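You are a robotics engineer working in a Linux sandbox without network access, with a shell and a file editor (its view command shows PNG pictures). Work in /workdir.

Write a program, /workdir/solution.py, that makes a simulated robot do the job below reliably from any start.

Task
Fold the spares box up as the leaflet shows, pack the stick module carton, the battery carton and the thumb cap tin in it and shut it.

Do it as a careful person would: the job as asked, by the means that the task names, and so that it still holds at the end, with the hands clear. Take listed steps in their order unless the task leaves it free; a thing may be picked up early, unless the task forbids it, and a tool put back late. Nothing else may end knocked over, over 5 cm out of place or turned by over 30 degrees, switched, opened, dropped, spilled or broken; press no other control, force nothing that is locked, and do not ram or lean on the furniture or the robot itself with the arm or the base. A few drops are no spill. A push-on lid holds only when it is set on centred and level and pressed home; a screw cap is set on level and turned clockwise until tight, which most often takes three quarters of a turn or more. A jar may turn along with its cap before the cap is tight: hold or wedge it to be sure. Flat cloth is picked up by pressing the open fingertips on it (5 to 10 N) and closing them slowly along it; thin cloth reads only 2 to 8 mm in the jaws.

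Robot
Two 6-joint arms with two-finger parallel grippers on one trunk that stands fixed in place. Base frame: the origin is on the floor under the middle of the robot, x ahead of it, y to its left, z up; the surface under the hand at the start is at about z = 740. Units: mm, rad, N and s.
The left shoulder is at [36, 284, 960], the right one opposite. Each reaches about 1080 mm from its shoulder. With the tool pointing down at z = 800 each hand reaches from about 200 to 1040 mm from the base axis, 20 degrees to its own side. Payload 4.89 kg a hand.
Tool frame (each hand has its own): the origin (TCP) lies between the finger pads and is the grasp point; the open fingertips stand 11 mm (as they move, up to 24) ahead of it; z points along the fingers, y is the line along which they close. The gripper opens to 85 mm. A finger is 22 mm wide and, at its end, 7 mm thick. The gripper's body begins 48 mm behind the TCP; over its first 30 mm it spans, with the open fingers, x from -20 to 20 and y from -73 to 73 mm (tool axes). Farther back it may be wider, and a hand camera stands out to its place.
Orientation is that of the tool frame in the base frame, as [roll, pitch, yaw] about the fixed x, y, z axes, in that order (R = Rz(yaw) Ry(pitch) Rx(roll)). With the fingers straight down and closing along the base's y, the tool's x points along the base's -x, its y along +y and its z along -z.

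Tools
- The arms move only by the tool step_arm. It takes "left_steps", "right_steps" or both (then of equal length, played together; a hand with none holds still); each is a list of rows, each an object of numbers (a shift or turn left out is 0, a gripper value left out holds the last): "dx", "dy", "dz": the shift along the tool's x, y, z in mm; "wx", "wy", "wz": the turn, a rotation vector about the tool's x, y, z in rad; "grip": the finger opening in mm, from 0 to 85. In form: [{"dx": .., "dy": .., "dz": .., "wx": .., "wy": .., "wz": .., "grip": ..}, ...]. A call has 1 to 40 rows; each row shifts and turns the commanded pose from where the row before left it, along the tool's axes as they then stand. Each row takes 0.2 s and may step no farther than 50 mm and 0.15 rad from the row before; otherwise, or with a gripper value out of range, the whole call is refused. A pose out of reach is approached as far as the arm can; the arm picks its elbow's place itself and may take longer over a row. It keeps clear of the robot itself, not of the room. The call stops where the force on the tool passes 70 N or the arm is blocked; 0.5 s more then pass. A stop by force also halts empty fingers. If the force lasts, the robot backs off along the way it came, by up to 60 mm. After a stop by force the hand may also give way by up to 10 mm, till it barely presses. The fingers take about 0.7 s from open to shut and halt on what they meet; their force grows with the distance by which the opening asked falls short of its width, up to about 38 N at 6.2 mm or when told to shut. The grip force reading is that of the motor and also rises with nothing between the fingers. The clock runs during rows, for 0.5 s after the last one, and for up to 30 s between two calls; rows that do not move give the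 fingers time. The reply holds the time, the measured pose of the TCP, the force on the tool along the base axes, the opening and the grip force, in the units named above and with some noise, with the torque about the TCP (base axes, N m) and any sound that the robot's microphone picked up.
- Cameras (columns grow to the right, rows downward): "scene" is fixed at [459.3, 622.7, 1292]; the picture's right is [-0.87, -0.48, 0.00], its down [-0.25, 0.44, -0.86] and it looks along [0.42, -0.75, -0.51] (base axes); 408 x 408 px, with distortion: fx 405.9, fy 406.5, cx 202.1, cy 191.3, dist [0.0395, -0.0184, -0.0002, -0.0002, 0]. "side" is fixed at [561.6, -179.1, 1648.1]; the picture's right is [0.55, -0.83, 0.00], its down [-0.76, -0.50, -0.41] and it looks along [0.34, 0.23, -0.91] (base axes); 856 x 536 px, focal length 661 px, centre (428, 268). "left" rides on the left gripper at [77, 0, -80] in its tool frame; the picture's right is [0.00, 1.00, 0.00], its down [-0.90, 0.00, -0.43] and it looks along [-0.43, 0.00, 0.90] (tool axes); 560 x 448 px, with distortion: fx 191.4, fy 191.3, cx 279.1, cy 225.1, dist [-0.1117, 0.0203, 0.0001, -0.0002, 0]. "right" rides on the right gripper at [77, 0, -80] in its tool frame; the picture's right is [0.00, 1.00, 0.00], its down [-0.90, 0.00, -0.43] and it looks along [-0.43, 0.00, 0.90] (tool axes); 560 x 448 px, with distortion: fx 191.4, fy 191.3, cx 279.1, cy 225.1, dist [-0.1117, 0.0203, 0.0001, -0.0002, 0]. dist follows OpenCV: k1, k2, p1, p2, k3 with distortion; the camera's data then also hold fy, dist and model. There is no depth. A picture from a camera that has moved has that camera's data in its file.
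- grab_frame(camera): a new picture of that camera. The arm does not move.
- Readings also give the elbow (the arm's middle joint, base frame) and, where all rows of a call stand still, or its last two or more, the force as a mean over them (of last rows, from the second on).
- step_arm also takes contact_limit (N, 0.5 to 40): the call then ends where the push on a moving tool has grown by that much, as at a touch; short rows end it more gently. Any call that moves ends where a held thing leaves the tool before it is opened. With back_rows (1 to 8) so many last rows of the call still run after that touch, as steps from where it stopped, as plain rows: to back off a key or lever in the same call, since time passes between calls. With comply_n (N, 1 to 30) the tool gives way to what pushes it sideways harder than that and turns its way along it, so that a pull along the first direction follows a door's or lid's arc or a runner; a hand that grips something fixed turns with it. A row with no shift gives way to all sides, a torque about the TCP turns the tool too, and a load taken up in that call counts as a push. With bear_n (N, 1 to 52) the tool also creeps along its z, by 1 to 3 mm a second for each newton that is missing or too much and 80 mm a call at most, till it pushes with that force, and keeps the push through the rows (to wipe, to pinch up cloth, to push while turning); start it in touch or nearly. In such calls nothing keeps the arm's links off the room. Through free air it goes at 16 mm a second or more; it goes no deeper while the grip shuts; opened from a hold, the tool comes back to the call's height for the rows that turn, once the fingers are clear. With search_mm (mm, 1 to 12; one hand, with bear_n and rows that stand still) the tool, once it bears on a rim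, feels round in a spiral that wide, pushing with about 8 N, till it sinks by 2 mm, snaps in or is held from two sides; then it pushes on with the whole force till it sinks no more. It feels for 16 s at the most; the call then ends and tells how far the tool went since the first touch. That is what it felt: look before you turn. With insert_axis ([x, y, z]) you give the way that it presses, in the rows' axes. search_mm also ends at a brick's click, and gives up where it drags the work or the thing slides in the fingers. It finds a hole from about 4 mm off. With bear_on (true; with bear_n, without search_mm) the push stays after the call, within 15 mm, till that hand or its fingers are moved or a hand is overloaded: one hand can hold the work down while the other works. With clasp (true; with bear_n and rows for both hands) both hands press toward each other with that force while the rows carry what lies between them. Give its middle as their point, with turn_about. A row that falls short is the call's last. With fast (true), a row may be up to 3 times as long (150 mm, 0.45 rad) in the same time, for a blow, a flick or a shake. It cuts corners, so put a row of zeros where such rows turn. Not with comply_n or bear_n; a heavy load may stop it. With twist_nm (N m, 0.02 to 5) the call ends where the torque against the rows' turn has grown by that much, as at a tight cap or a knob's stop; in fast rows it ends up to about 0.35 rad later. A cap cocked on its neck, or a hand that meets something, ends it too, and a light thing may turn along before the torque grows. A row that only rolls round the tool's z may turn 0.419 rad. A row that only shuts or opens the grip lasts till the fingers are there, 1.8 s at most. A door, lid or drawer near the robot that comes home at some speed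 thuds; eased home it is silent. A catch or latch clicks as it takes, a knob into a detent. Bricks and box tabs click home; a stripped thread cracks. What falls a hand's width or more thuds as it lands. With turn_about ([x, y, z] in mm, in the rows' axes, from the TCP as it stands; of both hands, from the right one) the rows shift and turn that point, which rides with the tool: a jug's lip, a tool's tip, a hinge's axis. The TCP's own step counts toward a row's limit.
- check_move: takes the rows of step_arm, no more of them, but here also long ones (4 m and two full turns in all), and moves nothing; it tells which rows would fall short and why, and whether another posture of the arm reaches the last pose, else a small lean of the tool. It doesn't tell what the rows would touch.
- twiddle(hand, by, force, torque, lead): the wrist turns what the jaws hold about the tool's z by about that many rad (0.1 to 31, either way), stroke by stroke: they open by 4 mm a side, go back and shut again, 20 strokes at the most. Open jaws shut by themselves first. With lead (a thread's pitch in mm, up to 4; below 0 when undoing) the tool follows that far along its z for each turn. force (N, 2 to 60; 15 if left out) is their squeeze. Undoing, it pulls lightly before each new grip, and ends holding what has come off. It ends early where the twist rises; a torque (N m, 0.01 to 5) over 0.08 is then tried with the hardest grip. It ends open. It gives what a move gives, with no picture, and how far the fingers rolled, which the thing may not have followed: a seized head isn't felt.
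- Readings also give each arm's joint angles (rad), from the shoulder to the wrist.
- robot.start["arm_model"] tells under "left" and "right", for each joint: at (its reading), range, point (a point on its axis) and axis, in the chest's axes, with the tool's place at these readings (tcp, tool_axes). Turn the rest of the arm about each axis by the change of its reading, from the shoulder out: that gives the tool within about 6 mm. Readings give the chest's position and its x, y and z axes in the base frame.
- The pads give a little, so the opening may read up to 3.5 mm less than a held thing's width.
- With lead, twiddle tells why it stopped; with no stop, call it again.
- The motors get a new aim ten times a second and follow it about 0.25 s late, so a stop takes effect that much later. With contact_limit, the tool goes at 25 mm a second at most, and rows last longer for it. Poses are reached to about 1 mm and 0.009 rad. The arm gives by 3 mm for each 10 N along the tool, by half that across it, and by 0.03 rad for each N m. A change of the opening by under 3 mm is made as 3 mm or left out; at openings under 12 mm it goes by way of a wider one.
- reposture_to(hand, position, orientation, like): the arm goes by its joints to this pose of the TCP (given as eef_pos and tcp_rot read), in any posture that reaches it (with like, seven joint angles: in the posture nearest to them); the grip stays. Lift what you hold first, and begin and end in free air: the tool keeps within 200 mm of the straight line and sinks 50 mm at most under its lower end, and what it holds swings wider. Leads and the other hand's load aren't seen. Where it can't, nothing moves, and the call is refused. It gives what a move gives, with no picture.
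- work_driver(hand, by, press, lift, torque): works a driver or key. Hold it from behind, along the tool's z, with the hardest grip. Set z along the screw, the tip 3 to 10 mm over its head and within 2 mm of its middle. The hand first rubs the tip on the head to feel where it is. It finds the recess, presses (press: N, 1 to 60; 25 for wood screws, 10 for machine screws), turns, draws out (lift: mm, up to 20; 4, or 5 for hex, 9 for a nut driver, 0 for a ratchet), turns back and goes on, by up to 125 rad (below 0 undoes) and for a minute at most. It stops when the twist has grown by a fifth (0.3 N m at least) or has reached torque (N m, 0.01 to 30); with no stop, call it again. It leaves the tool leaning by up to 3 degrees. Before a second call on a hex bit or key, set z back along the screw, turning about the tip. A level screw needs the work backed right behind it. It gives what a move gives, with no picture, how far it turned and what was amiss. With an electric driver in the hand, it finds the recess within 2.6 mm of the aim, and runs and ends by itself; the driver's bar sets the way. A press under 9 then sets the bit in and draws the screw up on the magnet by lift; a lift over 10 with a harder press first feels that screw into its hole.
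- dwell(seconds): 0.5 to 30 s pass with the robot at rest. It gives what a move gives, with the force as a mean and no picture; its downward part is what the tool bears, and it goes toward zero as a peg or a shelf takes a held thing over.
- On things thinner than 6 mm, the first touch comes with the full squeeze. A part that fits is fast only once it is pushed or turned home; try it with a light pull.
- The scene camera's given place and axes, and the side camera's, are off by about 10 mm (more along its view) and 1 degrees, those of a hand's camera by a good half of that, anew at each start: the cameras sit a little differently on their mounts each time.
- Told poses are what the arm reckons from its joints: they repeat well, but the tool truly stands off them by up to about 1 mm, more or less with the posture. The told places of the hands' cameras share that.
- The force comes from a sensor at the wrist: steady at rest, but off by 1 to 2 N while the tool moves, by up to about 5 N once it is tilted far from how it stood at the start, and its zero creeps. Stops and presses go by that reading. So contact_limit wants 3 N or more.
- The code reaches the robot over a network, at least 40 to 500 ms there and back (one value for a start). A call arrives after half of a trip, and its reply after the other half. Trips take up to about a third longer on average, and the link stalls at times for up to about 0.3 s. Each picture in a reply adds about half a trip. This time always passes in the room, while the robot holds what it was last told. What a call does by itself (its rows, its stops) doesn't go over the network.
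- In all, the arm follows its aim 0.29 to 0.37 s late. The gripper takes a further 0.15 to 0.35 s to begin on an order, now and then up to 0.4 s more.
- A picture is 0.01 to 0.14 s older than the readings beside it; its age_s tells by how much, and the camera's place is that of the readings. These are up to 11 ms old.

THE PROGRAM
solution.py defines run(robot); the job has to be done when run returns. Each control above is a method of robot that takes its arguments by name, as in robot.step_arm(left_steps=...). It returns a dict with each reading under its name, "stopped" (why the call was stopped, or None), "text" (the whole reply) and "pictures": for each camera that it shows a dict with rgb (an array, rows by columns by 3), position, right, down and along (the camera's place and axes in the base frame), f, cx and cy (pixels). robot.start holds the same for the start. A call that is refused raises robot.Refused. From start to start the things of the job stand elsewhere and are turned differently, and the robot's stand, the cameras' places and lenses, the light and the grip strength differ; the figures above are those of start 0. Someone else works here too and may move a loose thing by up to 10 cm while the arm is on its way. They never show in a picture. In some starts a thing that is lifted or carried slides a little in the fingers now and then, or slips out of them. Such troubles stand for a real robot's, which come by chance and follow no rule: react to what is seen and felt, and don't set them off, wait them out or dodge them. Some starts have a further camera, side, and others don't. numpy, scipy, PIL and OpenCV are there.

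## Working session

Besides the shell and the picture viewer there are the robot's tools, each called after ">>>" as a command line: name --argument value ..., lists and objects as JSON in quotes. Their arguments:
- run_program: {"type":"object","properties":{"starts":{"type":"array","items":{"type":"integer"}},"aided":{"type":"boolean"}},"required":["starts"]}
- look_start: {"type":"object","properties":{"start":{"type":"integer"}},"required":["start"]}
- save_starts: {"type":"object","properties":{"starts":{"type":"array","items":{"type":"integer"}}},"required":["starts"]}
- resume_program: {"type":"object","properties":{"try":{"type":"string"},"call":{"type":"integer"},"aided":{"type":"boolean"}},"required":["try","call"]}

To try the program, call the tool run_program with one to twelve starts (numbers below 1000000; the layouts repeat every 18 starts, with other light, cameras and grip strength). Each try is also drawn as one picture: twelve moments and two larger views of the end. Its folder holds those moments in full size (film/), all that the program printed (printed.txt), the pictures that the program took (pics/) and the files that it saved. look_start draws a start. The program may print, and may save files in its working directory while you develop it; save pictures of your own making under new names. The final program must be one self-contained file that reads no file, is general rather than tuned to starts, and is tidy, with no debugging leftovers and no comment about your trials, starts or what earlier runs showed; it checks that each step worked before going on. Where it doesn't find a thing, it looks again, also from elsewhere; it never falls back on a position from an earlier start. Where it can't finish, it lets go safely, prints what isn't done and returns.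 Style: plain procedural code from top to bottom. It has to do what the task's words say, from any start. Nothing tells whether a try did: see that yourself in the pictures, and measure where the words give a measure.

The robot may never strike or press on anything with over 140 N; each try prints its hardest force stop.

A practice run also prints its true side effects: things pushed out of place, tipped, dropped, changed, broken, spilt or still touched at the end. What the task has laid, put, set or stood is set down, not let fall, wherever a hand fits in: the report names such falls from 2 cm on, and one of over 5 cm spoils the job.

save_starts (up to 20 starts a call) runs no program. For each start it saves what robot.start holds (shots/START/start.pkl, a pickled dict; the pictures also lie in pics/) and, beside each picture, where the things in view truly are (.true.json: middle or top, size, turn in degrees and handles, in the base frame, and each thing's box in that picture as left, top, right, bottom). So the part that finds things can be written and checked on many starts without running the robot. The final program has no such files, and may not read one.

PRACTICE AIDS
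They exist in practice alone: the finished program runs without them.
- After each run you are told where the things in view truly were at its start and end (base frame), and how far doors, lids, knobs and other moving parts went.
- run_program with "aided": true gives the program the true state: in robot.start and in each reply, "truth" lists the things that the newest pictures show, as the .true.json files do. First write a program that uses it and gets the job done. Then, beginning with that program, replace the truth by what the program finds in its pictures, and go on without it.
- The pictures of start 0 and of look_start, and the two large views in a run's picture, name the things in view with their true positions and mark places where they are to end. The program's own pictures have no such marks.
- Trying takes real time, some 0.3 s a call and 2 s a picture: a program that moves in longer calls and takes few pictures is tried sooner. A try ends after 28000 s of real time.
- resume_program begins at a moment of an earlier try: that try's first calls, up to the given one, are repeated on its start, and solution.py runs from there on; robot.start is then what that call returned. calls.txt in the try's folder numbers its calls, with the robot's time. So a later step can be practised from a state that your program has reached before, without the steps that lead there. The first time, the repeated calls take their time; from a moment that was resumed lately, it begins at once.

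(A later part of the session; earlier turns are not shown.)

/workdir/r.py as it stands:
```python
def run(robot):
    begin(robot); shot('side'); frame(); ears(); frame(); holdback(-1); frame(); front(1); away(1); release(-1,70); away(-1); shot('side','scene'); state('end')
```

```bash
cd /workdir; ls; wc -l base.py p1.py p2.py r.py
```

```text
L
arms.py
base.py
dev.py
e1.py
e2.py
e3.py
kin.py
mont.py
p1.py
p2.py
pics
r.py
runs
shots
solution.py
start0
t.py
v
  124 base.py
   89 p1.py
   17 p2.py
    2 r.py
  232 total
```

```bash
cd /workdir; cat base.py; cat p1.py; cat p2.py; cat r.py; cat L
```

```text
import numpy as np, pickle, time
np.set_printoptions(suppress=True)
LOG=open('log.txt','w')
def print(*a):
    LOG.write(' '.join(map(str,a))+'\n'); LOG.flush()
from scipy.spatial.transform import Rotation as Rot
HANDS=('left','right')
DOWN=np.diag([-1.,1,-1])
def rot(ax,deg): return Rot.from_euler(ax,deg,degrees=True).as_matrix()
class G: pass
g=G()
def begin(robot):
    g.robot=robot; g.r=robot.start; g.cmd={h:meas(h) for h in HANDS}; g.T={}; g.n=0; note(g.r)
def note(r):
    for t in r.get('truth',[]): g.T[t['name'].replace('spares box ','')]=t
    g.seen=[t['name'].replace('spares box ','') for t in r.get('truth',[])]
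def meas(h): return np.array(g.r[h+'_eef_pos'],float), Rot.from_euler('xyz', g.r[h+'_tcp_rot']).as_matrix()
PIV={'spares box':(0,0),'front wall':(-61.7,0),'back wall':(61.8,0),'left side':(0,86.4),'right side':(0,-86.4)}
def frame():
    b=g.T['spares box']; A=[];Q=[]
    for n,p in PIV.items():
        if n in g.seen: A.append(p); Q.append(g.T[n].get('pivot',g.T[n]['centre'])[:2])
    A=np.array(A,float);Q=np.array(Q,float); a=A-A.mean(0); q=Q-Q.mean(0)
    y=np.degrees(np.arctan2((a[:,0]*q[:,1]-a[:,1]*q[:,0]).sum(),(a*q).sum())) if len(A)>2 else b['yaw']+90
    g.yaw=float(np.clip(y,b['yaw']+89.5,b['yaw']+90.5)); g.B=rot('z',g.yaw)
    g.c=np.r_[Q.mean(0)-g.B[:2,:2]@A.mean(0),740.]
def W(p): return g.c+g.B@np.array(p,float)
def Binv(p): return g.B.T@(np.array(p)-g.c)
SH={'left side':'Ls','right side':'Rs','left front ear':'Lfe','right front ear':'Rfe','left back ear':'Lbe','right back ear':'Rbe','front wall':'fw','wall top':'wt','inner wall':'iw','back wall':'bw','lid':'lid','left lid wing':'Lw','right lid wing':'Rw','lid flap':'tk'}
def state(tag=''):
    b=g.T['spares box']
    s=' '.join(f"{SH.get(n,n)}={g.T[n]['now']:.0f}" for n in sorted(g.seen) if 'now' in g.T[n] and abs(g.T[n]['now'])>0.6)
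    o=f"[{g.n}] {tag} t={g.r['t']:.0f} box={tuple(map(int,b['centre']))} {b['yaw']+90:.0f}/{b['tilt']} {s}"
    for h in HANDS:
        o+=f" | {h[0]} {Binv(meas(h)[0]).round(1)} F={(g.B.T@np.array(g.r[h+'_ft_force'])).round(1)} w={g.r[h+'_width']}"
    print(o)
def call(name,**kw):
    r=getattr(g.robot,name)(**kw); g.n+=1; note(r)
    if 'left_eef_pos' in r: g.r=r
    if name=='step_arm' and r['stopped'] and 'as much as was asked' in r['stopped']: return r
    for l in r['text'].split('\n'):
        if not l.startswith(('t:','left_','right_','chest','left joints allow','right joints allow','stops so far')) and name!='grab_frame': print('   >',l[:60] if 'as much as was asked' in l else l[:300])
    return r
def shot(*cams):
    return [call('grab_frame',camera=c)['pictures'][c] for c in cams]
def balls(p,R,w):
    e=ext(w); k=64+9*w/85; S=[]
    for y in (-1,1):
        S+=[(x,y*(w/2+3),e-z,5) for x in (-7,7) for z in (4,14,24,34)]
        S+=[(0,y*(w/2+14),e-46,14),(0,y*((w/2+14+k-14)/2),(e-46-58)/2,15),(0,y*(k-13),-60,15),(0,y*(k-25),-78,18),(0,y*22,-62,21)]
    S+=[(0,0,z,r) for z,r in ((-88,38),(-110,40),(-135,43),(-165,43),(-195,43),(-225,47),(-255,47),(-275,45))]
    S+=[(82,0,-90,24),(60,0,-108,14)]
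    S=np.array(S,float); return p+S[:,:3]@R.T,S[:,3]
def gap(a,b):
    (P,r),(Q,q)=balls(*a),balls(*b)
    return (np.linalg.norm(P[:,None]-Q[None],axis=2)-r[:,None]-q[None]).min()
def move(left=None,right=None,speed=150,turn=0.6,sync=False,**kw):
    """each: list of (p,R,grip) in the base frame"""
    plans={h:w for h,w in (('left',left),('right',right)) if w}
    cur={h:g.cmd[h] for h in plans}; rows={h:[] for h in plans}
    wd={h:g.r[h+'_width'] for h in HANDS}; track={h:[(*g.cmd[h],wd[h])] for h in HANDS}
    for i in range(max(len(w) for w in plans.values())):
        tg={h:w[min(i,len(w)-1)] for h,w in plans.items()}
        n=max(int(np.ceil(max(np.linalg.norm(tg[h][0]-cur[h][0])/(speed*.2),Rot.from_matrix(cur[h][1].T@tg[h][1]).magnitude()/(turn*.2),1e-6))) for h in plans)
        for h in plans:
            p0,R=cur[h]; p1,R1,grip=tg[h]; rv=Rot.from_matrix(R.T@R1).as_rotvec()/n
            for k in range(n):
                d=R.T@(p1-p0)/n
                row=dict(zip(('dx','dy','dz','wx','wy','wz'),map(float,np.r_[d,rv])))
                if grip is not None: row['grip']=wd[h]=float(grip)
                rows[h].append(row); R=R@Rot.from_rotvec(rv).as_matrix()
                track[h].append((p0+(p1-p0)*(k+1)/n,R,wd[h]))
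            cur[h]=(np.array(p1,float),R1)
    N=len(next(iter(rows.values())))
    m=min(gap(*[track[h][min(i,len(track[h])-1)] for h in HANDS]) for i in range(N+1))
    if m<8: print('   ! hand gap',round(m,1))
    if m<-4: raise Exception('hands would meet')
    for a in range(0,N,40):
        r=call('step_arm',**{h+'_steps':rows[h][a:a+40] for h in plans},**kw)
        if r['stopped']: break
    for h in plans: g.cmd[h]=meas(h) if sync else cur[h]
    if r['stopped']:
        if "row's line" in r['stopped']:
            for h in plans:
                P=np.array([t[0] for t in track[h]]); q=meas(h)[0]; best=None
                for i in range(N):
                    d=P[i+1]-P[i]; t=np.clip((q-P[i])@d/max(d@d,1e-9),0,1); e=np.linalg.norm(P[i]+t*d-q)
                    if best is None or e<best[0]: best=(e,P[i]+t*d,track[h][i+round(t)][1])
                g.cmd[h]=best[1:]
        else:
            for h in HANDS: g.cmd[h]=meas(h)
            if 'left the tool' not in r['stopped']: raise Exception(r['stopped'])
            if not kw: return move(**{h:w[-1:] for h,w in plans.items()},speed=speed,turn=turn)
    return r
def still(h,n,grip=None,**kw):
    return move(**{h:[(g.cmd[h][0],g.cmd[h][1],grip)]*n},**kw)
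def tip(p,R,grip=None,off=(0,0,24)):
    """pose with the tool point off at box-frame place p, R in box axes"""
    R=g.B@R
    return (W(p)-R@np.array(off,float),R,grip)

def ext(w): return np.sqrt(57.15**2-(w/2-5.7)**2)-33.5
HAND={1:'left',-1:'right'}
def go(s,wps,**kw): return move(**{HAND[s]:wps},**kw)
def at(s,off):
    p,R=meas(HAND[s]); return Binv(p+R@np.array(off,float))
def force(s): return g.B.T@np.array(g.r[HAND[s]+'_ft_force'])
def shift(s,d,grip=None,**kw):
    p,R=g.cmd[HAND[s]]; return go(s,[(p+g.B@np.array(d,float),R,grip)],**kw)
def rest(s,n=3,grip=None): return still(HAND[s],n,grip)
def sd(a): return np.sin(np.radians(a))
def cd(a): return np.cos(np.radians(a))

def touch(s,dz=-25,limit=3):
    return shift(s,(0,0,dz),speed=15,contact_limit=limit)
def park(s,grip=None):
    return tip((-20,s*230,130),DOWN,grip)
def up(s,z=95,grip=None):
    p,R=g.cmd[HAND[s]]; return (np.r_[p[:2],max(p[2],740+z)],R,grip)
def away(s,v=150):
    p,R,_=up(s); q=Binv(p); q[1]=s*max(s*q[1],v); go(s,[(p,R,None),(W(q),R,None)])
def SIDEWAYS(s): return rot('z',-s*90)@DOWN
def release(s,dz=35):
    p,R=g.cmd[HAND[s]]; go(s,[(p+[0,0,dz],R,None)]*3,sync=True)
def drag(x,y,yaw=0):
    off=(0,0,ext(0)); both=lambda f,**kw: move(left=f(1),right=f(-1),**kw)
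    for k in range(5):
        frame(); d=np.array([x,y])-g.c[:2]; a=yaw-g.yaw
        print('drag err',d.round(1),round(a,1))
        if np.abs(d).max()<5 and abs(a)<2: break
        both(lambda s:[tip((20,s*108,40 if k else 120),DOWN,0,off),tip((20,s*108,5),DOWN,0,off)])
        both(lambda s:[tip((19,s*108,-3),DOWN,0,off)],speed=25)
        def to(s):
            p,R=g.cmd[HAND[s]]; c=W((20,s*108,0)); c1=np.r_[x,y,740]+rot('z',yaw)@np.array([20.,s*108,0]); e=c1-c; n=np.linalg.norm(e)
            return [(p+e*(1.08+2.5/max(n,2.5)),rot('z',a)@R,0)]
        both(to,speed=30,turn=.25); state('dragged')
        both(lambda s:[up(s,50)])
    both(lambda s:[tip((0,s*150,70),SIDEWAYS(s),0,off)])

def hold(s,u,v,lean=15,N=35):
    R=rot('x',-s*lean)@SIDEWAYS(s); off=(11,0,ext(0))
    go(s,[up(s),tip((u,v,75),R,0,off),tip((u,v,6),R,0,off)])
    still(HAND[s],6,bear_n=N,bear_on=True,insert_axis=[float(x) for x in g.cmd[HAND[s]][1].T@[-.2,0,-.98]],sync=True)
def press(s,d,F,f0,first,most):
    """push along d (box axes) till the static force is F"""
    d=np.array(d,float); step=first; gone=0
    for k in range(8):
        p,R=g.cmd[HAND[s]]; go(s,[(p+g.B@d*step,R,None)]*2,speed=20); gone+=step
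        f=-(force(s)-f0)@d
        if f>.8*F or gone>=most: break
        step=min((F-f)/2.4,4)
    return f
def lean(out,deg):
    """turn that moves the wrist toward out"""
    return Rot.from_rotvec(np.radians(deg)*np.array([-out[1],out[0],0.])).as_matrix()
def flap(s,name,H,out,L,top,R0,side,w2=30,t2=15):
    H=np.array(H,float); out=np.array(out,float); o3=np.r_[out,0]
    def P(d,z,upon=0): return tip(np.r_[H+out*d,z],lean(out,t)@R0,w,(0,side*w/2,ext(w)-upon))
    w,t=85,3; off=(0,side*w/2,ext(w)); h=0
    go(s,[up(s,80),P(L+6,50)])
    for k in range(5):
        go(s,[P(L+6,12),P(L+6,3)]+[P(L+6,3)]*2,sync=True); f0=force(s)
        f=press(s,(0,0,-1),4,f0,4,10); z=at(s,off)[2]
        go(s,[P(L+6,z-1.2)])
        f2=press(s,-o3,13,f0,9,17)
        e=(at(s,off)[:2]-H)@out; c=(Binv(g.cmd[HAND[s]][0]+g.cmd[HAND[s]][1]@off)[:2]-H)@out
        h=e+1.6-L; p=e-c; print('edge',name,'h',round(h,1),'z',round(z,1),'f',f.round(1),f2.round(1),'p',p.round(1),'z',at(s,off)[2].round(1))
        if f2<9: shift(s,(0,0,8)); continue
        r=L-1.6-p; z=z-.4
        go(s,[P(h+r*cd(a),z+r*sd(a)) for a in (3,6,10,14,18,23,28,33,39,45,45)],speed=25)
        if np.linalg.norm(force(s)-f0)>5: break
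        print('slipped'); go(s,[P(L+6,z+L*sd(45))])
    go(s,[P(h+(L+4)*cd(45),z+(L+4)*sd(45)),P(h+L+6,z+25)],speed=60)
    w,t=w2,t2; U=9
    go(s,[P(h+L+10,z+16,U),P(h+L+10,z+16,U),P(h+L+8,z+12,U)],speed=60)
    E=lambda a,r,p=0: (h+r*cd(a)+1.25*sd(a)-p,z+1.25+r*sd(a)-1.25*cd(a))
    path=[P(*E(a,L,p),U) for a,p in ((16,1),(24,2.5),(32,3),(40,3),(50,2),(62,1),(75,0),(90,0))]
    path+=[P(*E(a,L-U)) for a in np.linspace(90+t,top,5)]
    go(s,path,speed=40); call('dwell',seconds=4); state(name+' top')
    go(s,[P(*E(a,L-U)) for a in (top-20,top-45,top-70)]+[P(h+18,z+L-5),P(h+18,z+L+25)],speed=80); state(name+' rest')
def side(s,top=152): flap(s,'side',(0,s*86.4),(0,s),43.5,top,DOWN,s)
def wing(s,top=160): flap(s,'wing',(172,s*81.7),(0,s),34.3,top,DOWN,s)
def tuck(s=1,top=165): flap(s,'tuck',(217.3,s*30),(1,0),34.7,top,SIDEWAYS(s),s,60,3)
def ear(s,e,wf=27):
    w=42; R=DOWN
    def P(du,dv,z=14,w=w):
        # du: finger middle beyond the hinge; dv: inner pad inside of the hinge
        return tip((e*(58.2+du),s*(86.4-dv),z),R,w,(0,-s*w/2,ext(w)))
    go(s,[up(s),P(34,-34,70),P(34,-34)])
    go(s,[P(34,5),P(28,20),P(16,28)],speed=50)
    if e<0:
        go(s,[P(6,29)],speed=30); call('dwell',seconds=2); state('ear top')
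        go(s,[P(20,29),P(42,24),P(42,24,70)],speed=60); state('ear rest'); return
    go(s,[P(-5,29),P(-30,28)],speed=50)
    go(s,[P(-36,27,w=32),P(-39,wf-1.25,w=wf)],speed=25); call('dwell',seconds=4); state('ear top')
    go(s,[P(-39,wf+6,w=w)],speed=30); rest(s,2)
    go(s,[P(-25,32),P(0,32),P(18,30),P(18,30,70)],speed=60); state('ear rest')


def tray():
    drag(635,10); shot('side'); frame(); state('placed')
    for s in (1,-1):
        hold(-s,5,-s*60); frame(); side(s); away(s); release(-s); away(-s); shot('side')
def ears():
    for s in (1,-1):
        hold(-s,5,-s*55); frame()
        for e in (-1,1): ear(s,e)
        away(s); release(-s); away(-s); shot('side')
def lidflaps():
    for s in (1,-1):
        hold(-s,165,-s*55); frame(); wing(s); away(s); release(-s); away(-s); shot('side')
    hold(-1,135,-50); frame(); tuck(); away(1); release(-1); away(-1)
    shot('side'); state('prefolded')
def holdback(s,u=25,N=35):
    R=rot('x',-s*10)@rot('y',25)@rot('z',-s*172)@DOWN; off=(0,0,ext(0))
    go(s,[up(s,110),tip((u,s*150,90),R,0,off),tip((u+10,s*15,80),R,0,off),tip((u,s*12,11),R,0,off)])
    still(HAND[s],6,bear_n=N,bear_on=True,insert_axis=[float(x) for x in g.cmd[HAND[s]][1].T@[-.2,0,-.98]],sync=True); state('held')
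def front(s):
    def P(p,t,x,upon=0): return tip((p[0],s*22,p[1]),rot('x',-s*np.interp(t,[0,30],[18,0]))@rot('y',-t)@DOWN,0,(x,s*7,ext(0)-upon))
    H=np.array([-61.7,1.25]); D=lambda a: np.array([-cd(a),sd(a)])
    go(s,[up(s,110,0),tip((-120,s*150,90),DOWN,0),P((-172,70),35,-11,14),P((-168,0),35,-11,14)]+[P((-168,0),35,-11,14)]*2,sync=True)
    go(s,[P(H+D(a)*r,35,-11,14) for a,r in ((0,92),(5,90),(15,89),(30,88),(45,87),(60,86))],speed=50); state('fw 60'); go(s,[P(H+D(78)*78,38,-11)],speed=50); state('fw 78')
    def C(f,th,t,r):
        h2=H+D(f)*42.9+D(f+min(th*.7,90))*6.9; dl=max(180-f-th-t,0)
        return P(h2+D(f+th)*r+D(f+th-90)*(1.25+min(22*cd(dl),41.5-r)*np.tan(np.radians(dl))),t,11)
    go(s,[P(H+D(78)*78,38,-11),C(84,16,45,21),C(89,26,50,28),C(90,45,52,32)],speed=50); state('th 45')
    for f,th,t in ((88,62,42),(86,80,28),(86,95,14),(86,110,4),(86,125,0),(87,140,-2),(88,155,-4),(90,170,-5),(90,180,-5),(90,188,-5),(90,196,-5),(90,204,-5)):
        go(s,[C(f,th,t,30)]*2,speed=25); state(f'{f} {th}')
        if np.linalg.norm(force(s))>25: break
    shot('side'); shift(s,(14,0,0),speed=30); state('off'); release(s,60); state('up')
def run(robot):
    begin(robot); shot('side'); frame(); ears(); frame(); holdback(-1); frame(); front(1); away(1); release(-1,70); away(-1); shot('side','scene'); state('end')
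#!/bin/bash
cat $(ls -d /workdir/runs/* | tail -1)/log.txt
```

```bash
cd /workdir; ls runs; ls runs/022_start0 runs/022_start0/film runs/022_start0/pics; ls v | head -50
```

```text
002_start0
003_start0
004_start0
005_start0
006_start0
007_start0
008_start0
009_start0
010_start3
011_start0
012_start0
013_start0
014_start0
015_start0
016_start0
017_start0
018_start0
019_start0
020_start0
021_start0
022_start0
023_start0
024_start0
runs/022_start0:
calls.txt
film
film.png
log.txt
pics
printed.txt
solution.py

runs/022_start0/film:
00_0s.png
01_17s.png
02_38s.png
03_60s.png
04_78s.png
05_100s.png
06_113s.png
07_137s.png
08_167s.png
09_200s.png
10_242s.png
11_267s.png

runs/022_start0/pics:
000_left.json
000_left.png
000_right.json
000_right.png
000_scene.json
000_scene.png
000_side.json
000_side.png
013_side.json
013_side.png
040_side.json
040_side.png
066_side.json
066_side.png
095_side.json
095_side.png
122_side.json
122_side.png
130_side.json
130_side.png
133_side.json
133_side.png
140_side.json
140_side.png
141_scene.json
141_scene.png
a.png
all0.png
all1.png
blank.png
leaf.png
m.png
m2.png
```

View /workdir/start0/pics/000_side.png

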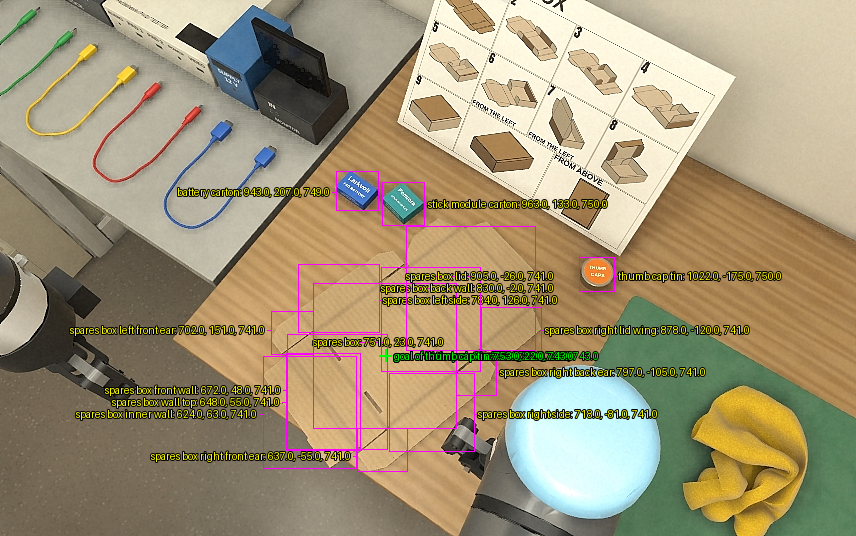

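```bash
cd /workdir; cat runs/022_start0/log.txt | sed 's/box=//' | tail -40 | cut -c1-260; cat mont.py; cat dev.py; cat arms.py
```

```text
drag err [-116.   -12.6] 17.5
[3] dragged t=12 (644, 14, 741) -5/0 Rbe=1 Rfe=1 | l [-132.1   57.9   26.1] F=[ 4.8  0.6 11.2] w=0.0 | r [ -63.1 -146.7   26.1] F=[ 3.5  2.2 11.7] w=0.0
drag err [-7.8 -4. ] 4.7
[7] dragged t=18 (638, 11, 741) -2/0 Rbe=1 Rfe=1 | l [  1.7 104.6  26. ] F=[ 5.1  1.2 10.3] w=0.0 | r [  20.6 -110.2   26.1] F=[-2.7  4.3 13. ] w=0.0
drag err [-2.2 -0.4] 1.3
[10] placed t=22 (637, 10, 742) -1/0 Rbe=1 Rfe=1 | l [  0.1 150.   93. ] F=[-0.1 -0.  -0.1] w=0.0 | r [  -0.2 -150.1   93.4] F=[-0.5 -0.   0.2] w=0.0
edge side h 1.1 z -0.1 f 3.3 13.2 p 4.7 z 0.1
[25] side top t=58 (637, 10, 741) -1/0 Lbe=-22 Lfe=-22 Ls=144 Rbe=1 Rfe=1 | l [-0.3 49.8 47.8] F=[-1.5  3.1  8. ] w=30.9 | r [  3.1 -56.1  27.6] F=[-0.1 -3.7 35.2] w=0.0
[26] side rest t=60 (637, 10, 741) -1/0 Lbe=-8 Lfe=-8 Ls=83 Rbe=1 Rfe=1 | l [-0.1 97.3 93.8] F=[ 0.1 -0.6 -1.1] w=30.4 | r [  3.2 -56.   27.6] F=[-0.6 -3.9 35.5] w=0.0
edge side h 0.3 z 0.4 f 4.4 13.3 p 4.2 z 0.4
[45] side top t=105 (637, 11, 741) -1/0 Lbe=-8 Lfe=-8 Ls=83 Rbe=-22 Rfe=-22 Rs=144 | l [ 5.5 56.9 27. ] F=[-0.2  2.7 36.4] w=0.0 | r [  0.7 -49.2  47.9] F=[-2.4 -4.9  8.2] w=30.0
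[46] side rest t=107 (637, 11, 741) -1/0 Lbe=-8 Lfe=-8 Ls=83 Rbe=-8 Rfe=-8 Rs=83 | l [ 5.6 56.8 27. ] F=[-0.2  2.4 36.2] w=0.0 | r [  0.  -95.9  93.6] F=[-0.1 -0.6  0.2] w=29.6
[57] ear top t=137 (636, 11, 741) -1/0 fw=-2 Lbe=-8 Lfe=153 Ls=91 Rbe=-8 Rfe=-8 Rs=83 | l [-18.7  74.7  36.9] F=[-1.3  1.9 -0.9] w=27.9 | r [  5.2 -50.9  27.7] F=[ 0.  -2.  35.4] w=0.0
[60] ear rest t=143 (636, 11, 741) -1/0 fw=-2 Lbe=-8 Lfe=90 Ls=80 Rbe=-8 Rfe=-8 Rs=83 | l [-76.   77.4  92. ] F=[-0.3  0.4  0.4] w=42.0 | r [  5.  -50.6  27.7] F=[ 0.  -2.  35.3] w=0.0
[65] ear top t=158 (635, 11, 741) -1/0 fw=-2 Lbe=151 Lfe=90 Ls=92 Rbe=-8 Rfe=-8 Rs=83 | l [20.6 74.2 37.4] F=[ 0.4  3.5 -0.8] w=27.5 | r [  4.9 -50.9  27.7] F=[-0.9 -2.5 35.9] w=0.0
[68] ear rest t=164 (636, 11, 741) -1/0 fw=-2 Lbe=88 Lfe=90 Ls=81 Rbe=-8 Rfe=-8 Rs=83 | l [77.  76.  91.9] F=[-0.   0.2 -0.1] w=42.4 | r [  5.  -50.6  27.7] F=[-0.5 -1.7 35.4] w=0.0
[79] ear top t=192 (635, 11, 741) -1/0 fw=-2 Lbe=88 Lfe=90 Ls=81 Rbe=-8 Rfe=154 Rs=93 | l [ 6.  50.  27.2] F=[-1.   0.2 34.6] w=0.0 | r [-19.6 -73.9  37.3] F=[-1.1 -2.6 -0.7] w=27.3
[82] ear rest t=200 (635, 11, 741) -1/0 fw=-2 Lbe=88 Lfe=90 Ls=81 Rbe=-8 Rfe=90 Rs=80 | l [ 6.  49.9 27.2] F=[-1.   0.2 34.6] w=0.0 | r [-76.1 -77.2  91.3] F=[-0.6 -0.6 -0.1] w=42.4
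[87] ear top t=214 (635, 11, 741) -1/0 fw=-2 Lbe=88 Lfe=90 Ls=81 Rbe=151 Rfe=90 Rs=91 | l [ 5.9 50.  27.2] F=[-1.3  0.4 34.8] w=0.0 | r [ 19.5 -74.   36. ] F=[-0.6 -2.5 -0.2] w=27.5
[90] ear rest t=220 (635, 10, 741) -1/0 fw=-2 Lbe=88 Lfe=90 Ls=81 Rbe=88 Rfe=90 Rs=80 | l [ 6.2 49.7 27.2] F=[-0.2 -0.5 34.1] w=0.0 | r [ 76.7 -77.2  90.4] F=[-0.5 -0.2 -0.9] w=42.4
[96] held t=236 (635, 11, 741) -1/0 fw=-2 Lbe=88 Lfe=90 Ls=81 Rbe=88 Rfe=90 Rs=80 | l [  3.5 150.1  95.8] F=[-0.3 -0.5 -0.4] w=0.0 | r [ 34.6 -14.8  27.9] F=[-1.2 -3.3 36.5] w=0.0
[98] fw 60 t=246 (635, 11, 741) -1/0 fw=57 iw=6 Lbe=88 Lfe=90 Ls=81 Rbe=88 Rfe=90 Rs=80 wt=7 | l [-119.5   15.    77.4] F=[-3.4  0.5 -0.3] w=0.0 | r [ 34.7 -14.6  27.9] F=[-1.1 -2.5 36.3] w=0.0
[99] th 30 t=248 (635, 11, 741) -1/0 fw=93 iw=10 Lbe=88 Lfe=110 Ls=80 Rbe=88 Rfe=108 Rs=80 wt=12 | l [-65.5  15.4  96.3] F=[-4.6  0.8  1.1] w=0.0 | r [ 34.7 -14.6  27.9] F=[-0.8 -2.6 36.5] w=0.0
[100] th 90 t=251 (635, 11, 741) -1/0 fw=95 iw=14 Lbe=88 Lfe=120 Ls=79 Rbe=88 Rfe=125 Rs=79 wt=60 | l [-31.1  21.9  76.5] F=[-7.8 -0.2  8.1] w=0.0 | r [ 34.8 -14.6  27.9] F=[-0.2 -2.4 35.8] w=0.0
[102] th 105 t=253 (635, 11, 741) -1/0 fw=95 iw=24 Lbe=88 Lfe=120 Ls=80 Rbe=88 Rfe=123 Rs=79 wt=55 | l [-28.4  22.1  73.9] F=[-12.3  -0.7  17. ] w=0.0 | r [ 34.9 -14.5  27.9] F=[ 1.1 -1.9 34.6] w=0.0
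[103] th 120 t=255 (635, 11, 741) -1/0 fw=95 iw=35 Lbe=88 Lfe=121 Ls=80 Rbe=88 Rfe=123 Rs=80 wt=50 | l [-25.6  21.8  72. ] F=[-15.4   3.3  27. ] w=0.0 | r [ 35.3 -14.8  28. ] F=[ 2.3 -1.8 33.9] w=0.0
[105] off t=257 (636, 11, 741) -1/0 fw=94 iw=38 Lbe=88 Lfe=121 Ls=82 Rbe=88 Rfe=124 Rs=82 wt=50 | l [-11.3  21.   70.1] F=[-12.7  -0.   22.9] w=0.0 | r [ 35.6 -14.9  28. ] F=[ 2.7 -1.7 33.8] w=0.0
[106] up t=258 (636, 11, 741) -1/0 fw=54 iw=17 Lbe=88 Lfe=90 Ls=82 Rbe=88 Rfe=90 Rs=82 wt=30 | l [ -9.4  21.6 119. ] F=[-0.3 -0.7 -0.7] w=0.0 | r [ 35.7 -14.8  28. ] F=[ 1.3 -2.  35.6] w=0.0
[111] end t=266 (636, 11, 742) -1/0 fw=54 iw=17 Lbe=88 Lfe=90 Ls=82 Rbe=88 Rfe=90 Rs=82 wt=30 | l [ -9.5 150.3 118.6] F=[-0.3 -0.6 -0.7] w=0.0 | r [  32.3 -149.8   95. ] F=[-0.6 -1.5  1.4] w=0.0
import sys
from PIL import Image
# usage: mont.py out cols scale files...
out,cols,sc=sys.argv[1],int(sys.argv[2]),float(sys.argv[3]); fs=sys.argv[4:]
ims=[Image.open(f).convert('RGB') for f in fs]
ims=[i.resize((int(i.width*sc),int(i.height*sc)),Image.LANCZOS) for i in ims]
w=max(i.width for i in ims);h=max(i.height for i in ims)
W=Image.new('RGB',(w*cols,h*((len(ims)+cols-1)//cols)))
for k,i in enumerate(ims): W.paste(i,((k%cols)*w,(k//cols)*h))
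W.save(out)
import numpy as np, cv2, pickle, json
from PIL import Image
def proj(pic,P):
    P=np.asarray(P,float); d=P-np.array(pic['position'])
    x=d@np.array(pic['right']); y=d@np.array(pic['down']); z=d@np.array(pic['along'])
    z=np.where(z>1,z,np.nan)
    x=x/z;y=y/z
    k=pic.get('dist',[0,0,0,0,0]); r2=x*x+y*y
    s=1+k[0]*r2+k[1]*r2*r2+k[4]*r2**3
    xd=x*s+2*k[2]*x*y+k[3]*(r2+2*x*x); yd=y*s+k[2]*(r2+2*y*y)+2*k[3]*x*y
    return np.stack([pic['f']*xd+pic['cx'],pic.get('fy',pic['f'])*yd+pic['cy']],-1)
def load(path):
    d=json.load(open(path[:-4]+'.json')); d['rgb']=np.array(Image.open(path).convert('RGB')); return d
def rect(pic,c,yaw,z,u0,u1,v0,v1,s):
    # u up in image, v to the left
    U,V=np.meshgrid(np.arange(u1,u0,-1/s),np.arange(v1,v0,-1/s),indexing='ij')
    a=np.radians(yaw); P=np.stack([c[0]+U*np.cos(a)-V*np.sin(a),c[1]+U*np.sin(a)+V*np.cos(a),np.full_like(U,z)],-1)
    m=np.nan_to_num(proj(pic,P),nan=-1).astype(np.float32)
    return cv2.remap(pic['rgb'],m[...,0],m[...,1],cv2.INTER_CUBIC)
from kin import *
np.set_printoptions(suppress=True,precision=0)
def rot(ax,deg): return Rot.from_euler(ax,deg,degrees=True).as_matrix()
DOWN=np.diag([-1.,1,-1])
def chain(h,p,R):
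    q0=np.array(AM[h]['at'],float)
    # walk there
    P0,R0=fk(h,q0); rv=Rot.from_matrix(R@R0.T).as_rotvec(); q=q0
    for t in np.linspace(0,1,12)[1:]: q,e=ik(h,P0+(p-P0)*t,Rot.from_rotvec(rv*t).as_matrix()@R0,q)
    P,T,pts,axs=fk(h,q,True); return np.vstack([pts,P]),e,q
def segs(C): return np.vstack([np.linspace(C[i],C[i+1],12) for i in range(2,len(C)-1)])
def dist(a,b):
    A=segs(a)[:-7];B=segs(b)[:-7]; D=np.linalg.norm(A[:,None]-B[None],axis=2); i,j=np.unravel_index(D.argmin(),D.shape); return round(D.min()),i/12+2,j/12+2
def T(p,R,c=(635,11,740)): return np.array(c)+np.array(p,float)-R@[0,0,23.4],R
if __name__=='__main__':
    r,e,q=chain('right',*T((25,0,3),rot('y',25)@rot('z',168)@DOWN)); print(r,e,q*57.3)
    l,e,q=chain('left',*T((-32,0,50),DOWN)); print(l,e); print('blocked',dist(l,r))
    for back,sidel in ((25,0),(20,12),(15,15),(25,15),(10,20)):
        r,e,q=chain('right',*T((25,0,3),rot('y',back)@rot('x',sidel)@rot('z',168)@DOWN))
        print(back,sidel,[dist(chain('left',*T((u,v,z),rot('x',-ls)@rot('y',t)@DOWN))[0],r)[0] for u,v,z,t,ls in ((-25,45,46,0,0),(-42,45,15,12,0),(-25,45,46,0,10),(-42,45,15,12,10))])
    r=chain('right',*T((5,-55,3),rot('x',15)@rot('z',90)@DOWN))[0]; print('ok ear',dist(chain('left',*T((20,82,12),DOWN))[0],r))
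```

View /workdir/runs/022_start0/film.png

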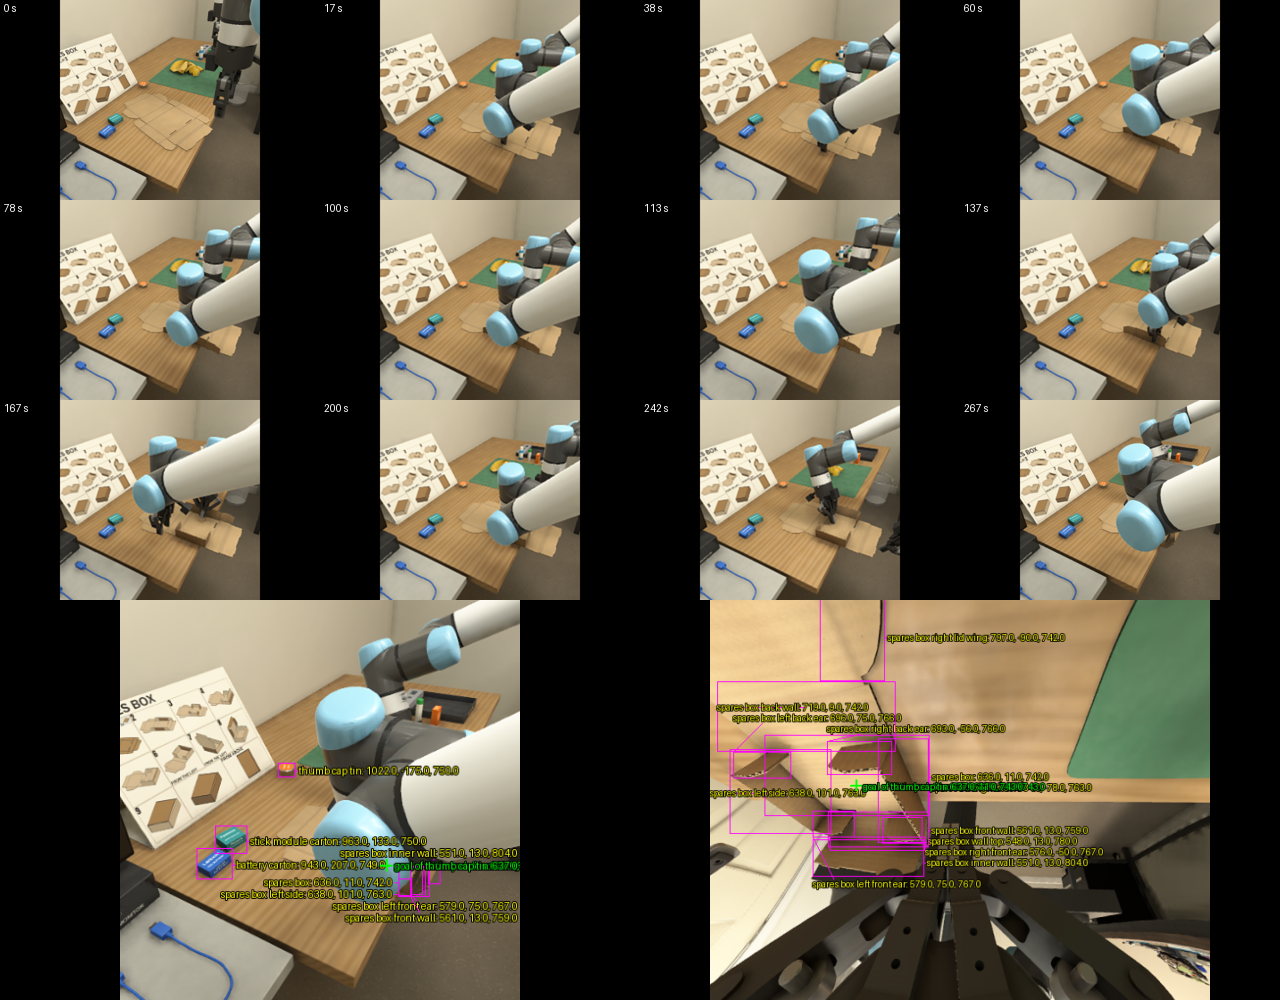

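```bash
cd /workdir; cat runs/023_start0/log.txt | sed 's/| r .*//; s/box=//' | cut -c1-220; sed -n '/^def front/,/^def run/p' runs/023_start0/solution.py; grep -n "" runs/022_start0/calls.txt | sed -n 88,100p | cut -c1-150
```

```text
[3] fw 60 t=246 (635, 11, 741) -1/0 fw=57 iw=6 Lbe=88 Lfe=90 Ls=81 Rbe=88 Rfe=90 Rs=80 wt=7 | l [-119.1   14.5   77.5] F=[-3.4  1.1 -0.7] w=0.0 
[4] th 45 t=250 (635, 11, 741) -1/0 fw=96 iw=13 Lbe=88 Lfe=125 Ls=77 Rbe=88 Rfe=134 Rs=79 wt=23 | l [-47.7  14.4  95.8] F=[-7.2  3.3  3.7] w=0.0 
[5] 84 62 t=251 (635, 11, 741) -1/0 fw=96 iw=13 Lbe=88 Lfe=122 Ls=76 Rbe=88 Rfe=131 Rs=78 wt=25 | l [-46.4  14.2  93.4] F=[-3.6  0.7  4.9] w=0.0 
[6] 76 80 t=253 (635, 11, 741) -1/0 fw=96 iw=13 Lbe=88 Lfe=116 Ls=75 Rbe=88 Rfe=126 Rs=78 wt=33 | l [-45.   14.2  88.4] F=[-2.4  1.5  5. ] w=0.0 
[7] 72 100 t=254 (635, 11, 741) -1/0 fw=96 iw=13 Lbe=88 Lfe=116 Ls=75 Rbe=88 Rfe=124 Rs=78 wt=50 | l [-37.9  17.   80.3] F=[-2.1 -0.5  4.5] w=0.0 
[8] 72 118 t=256 (635, 11, 741) -1/0 fw=96 iw=27 Lbe=88 Lfe=120 Ls=77 Rbe=88 Rfe=125 Rs=77 wt=48 | l [-31.4  20.   75.5] F=[-4.9  0.  17.1] w=0.0 
[9] 77 130 t=258 (635, 11, 741) -1/0 fw=96 iw=41 Lbe=88 Lfe=120 Ls=78 Rbe=88 Rfe=123 Rs=78 wt=41 | l [-27.8  22.5  72.8] F=[-16.2   4.3  35.7] w=0.0 
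[11] off t=260 (635, 11, 741) -1/0 fw=95 iw=42 Lbe=88 Lfe=122 Ls=80 Rbe=88 Rfe=124 Rs=80 wt=43 | l [-15.6  21.   71.4] F=[-18.4  -0.1  33.5] w=0.0 
[12] up t=262 (636, 11, 741) -1/0 fw=55 iw=20 Lbe=88 Lfe=90 Ls=80 Rbe=88 Rfe=90 Rs=80 wt=24 | l [-11.7  21.7 116.5] F=[-0.6 -0.5 -1.1] w=0.0 
[17] end t=269 (635, 11, 741) -1/0 fw=55 iw=20 Lbe=88 Lfe=90 Ls=80 Rbe=88 Rfe=90 Rs=80 wt=24 | l [-11.7 150.1 115.6] F=[-0.5 -0.2 -0.8] w=0.0 
def front(s):
    def P(p,t,x,upon=0): return tip((p[0],s*22,p[1]),rot('x',-s*np.interp(t,[0,30],[18,0]))@rot('y',-t)@DOWN,0,(x,s*7,ext(0)-upon))
    H=np.array([-61.7,1.25]); D=lambda a: np.array([-cd(a),sd(a)])
    go(s,[up(s,110,0),tip((-120,s*150,90),DOWN,0),P((-172,70),35,-11,14),P((-168,0),35,-11,14)]+[P((-168,0),35,-11,14)]*2,sync=True)
    go(s,[P(H+D(a)*r,35,-11,14) for a,r in ((0,92),(5,90),(15,89),(30,88),(45,87),(60,86))],speed=50); state('fw 60')
    def C(f,th,t,r):
        h2=H+D(f)*42.9+D(f+min(th*.7,90))*6.9; dl=max(180-f-th-t,0)
        return P(h2+D(f+th)*r+D(f+th-90)*(1.25+min(22*cd(dl),41.5-r)*np.tan(np.radians(dl))),t,11)
    go(s,[P(H+D(78)*78,38,-11),C(86,16,45,19),C(92,26,50,26),C(92,45,52,30)],speed=50); state('th 45')
    for f,th,t in ((84,62,44),(76,80,34),(72,100,20),(72,118,8),(77,130,0),(83,140,-2),(88,155,-4),(90,170,-5),(90,180,-5),(90,188,-5),(90,196,-5),(90,204,-5)):
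        go(s,[C(f,th,t,30)]*2,speed=25); state(f'{f} {th}')
        if np.linalg.norm(force(s))>25: break
    shot('side'); shift(s,(14,0,0),speed=30); state('off'); release(s,60); state('up')
def run(robot):
88:88 215.2 s step_arm
89:89 216.4 s step_arm
90:90 219.8 s step_arm
91:91 221.5 s step_arm
92:92 223.2 s step_arm
93:93 225.3 s step_arm
94:94 225.7 s grab_frame
95:95 233.9 s step_arm
96:96 236.1 s step_arm
97:97 242.2 s step_arm
98:98 246.0 s step_arm
99:99 248.5 s step_arm
100:100 251.1 s step_arm
```

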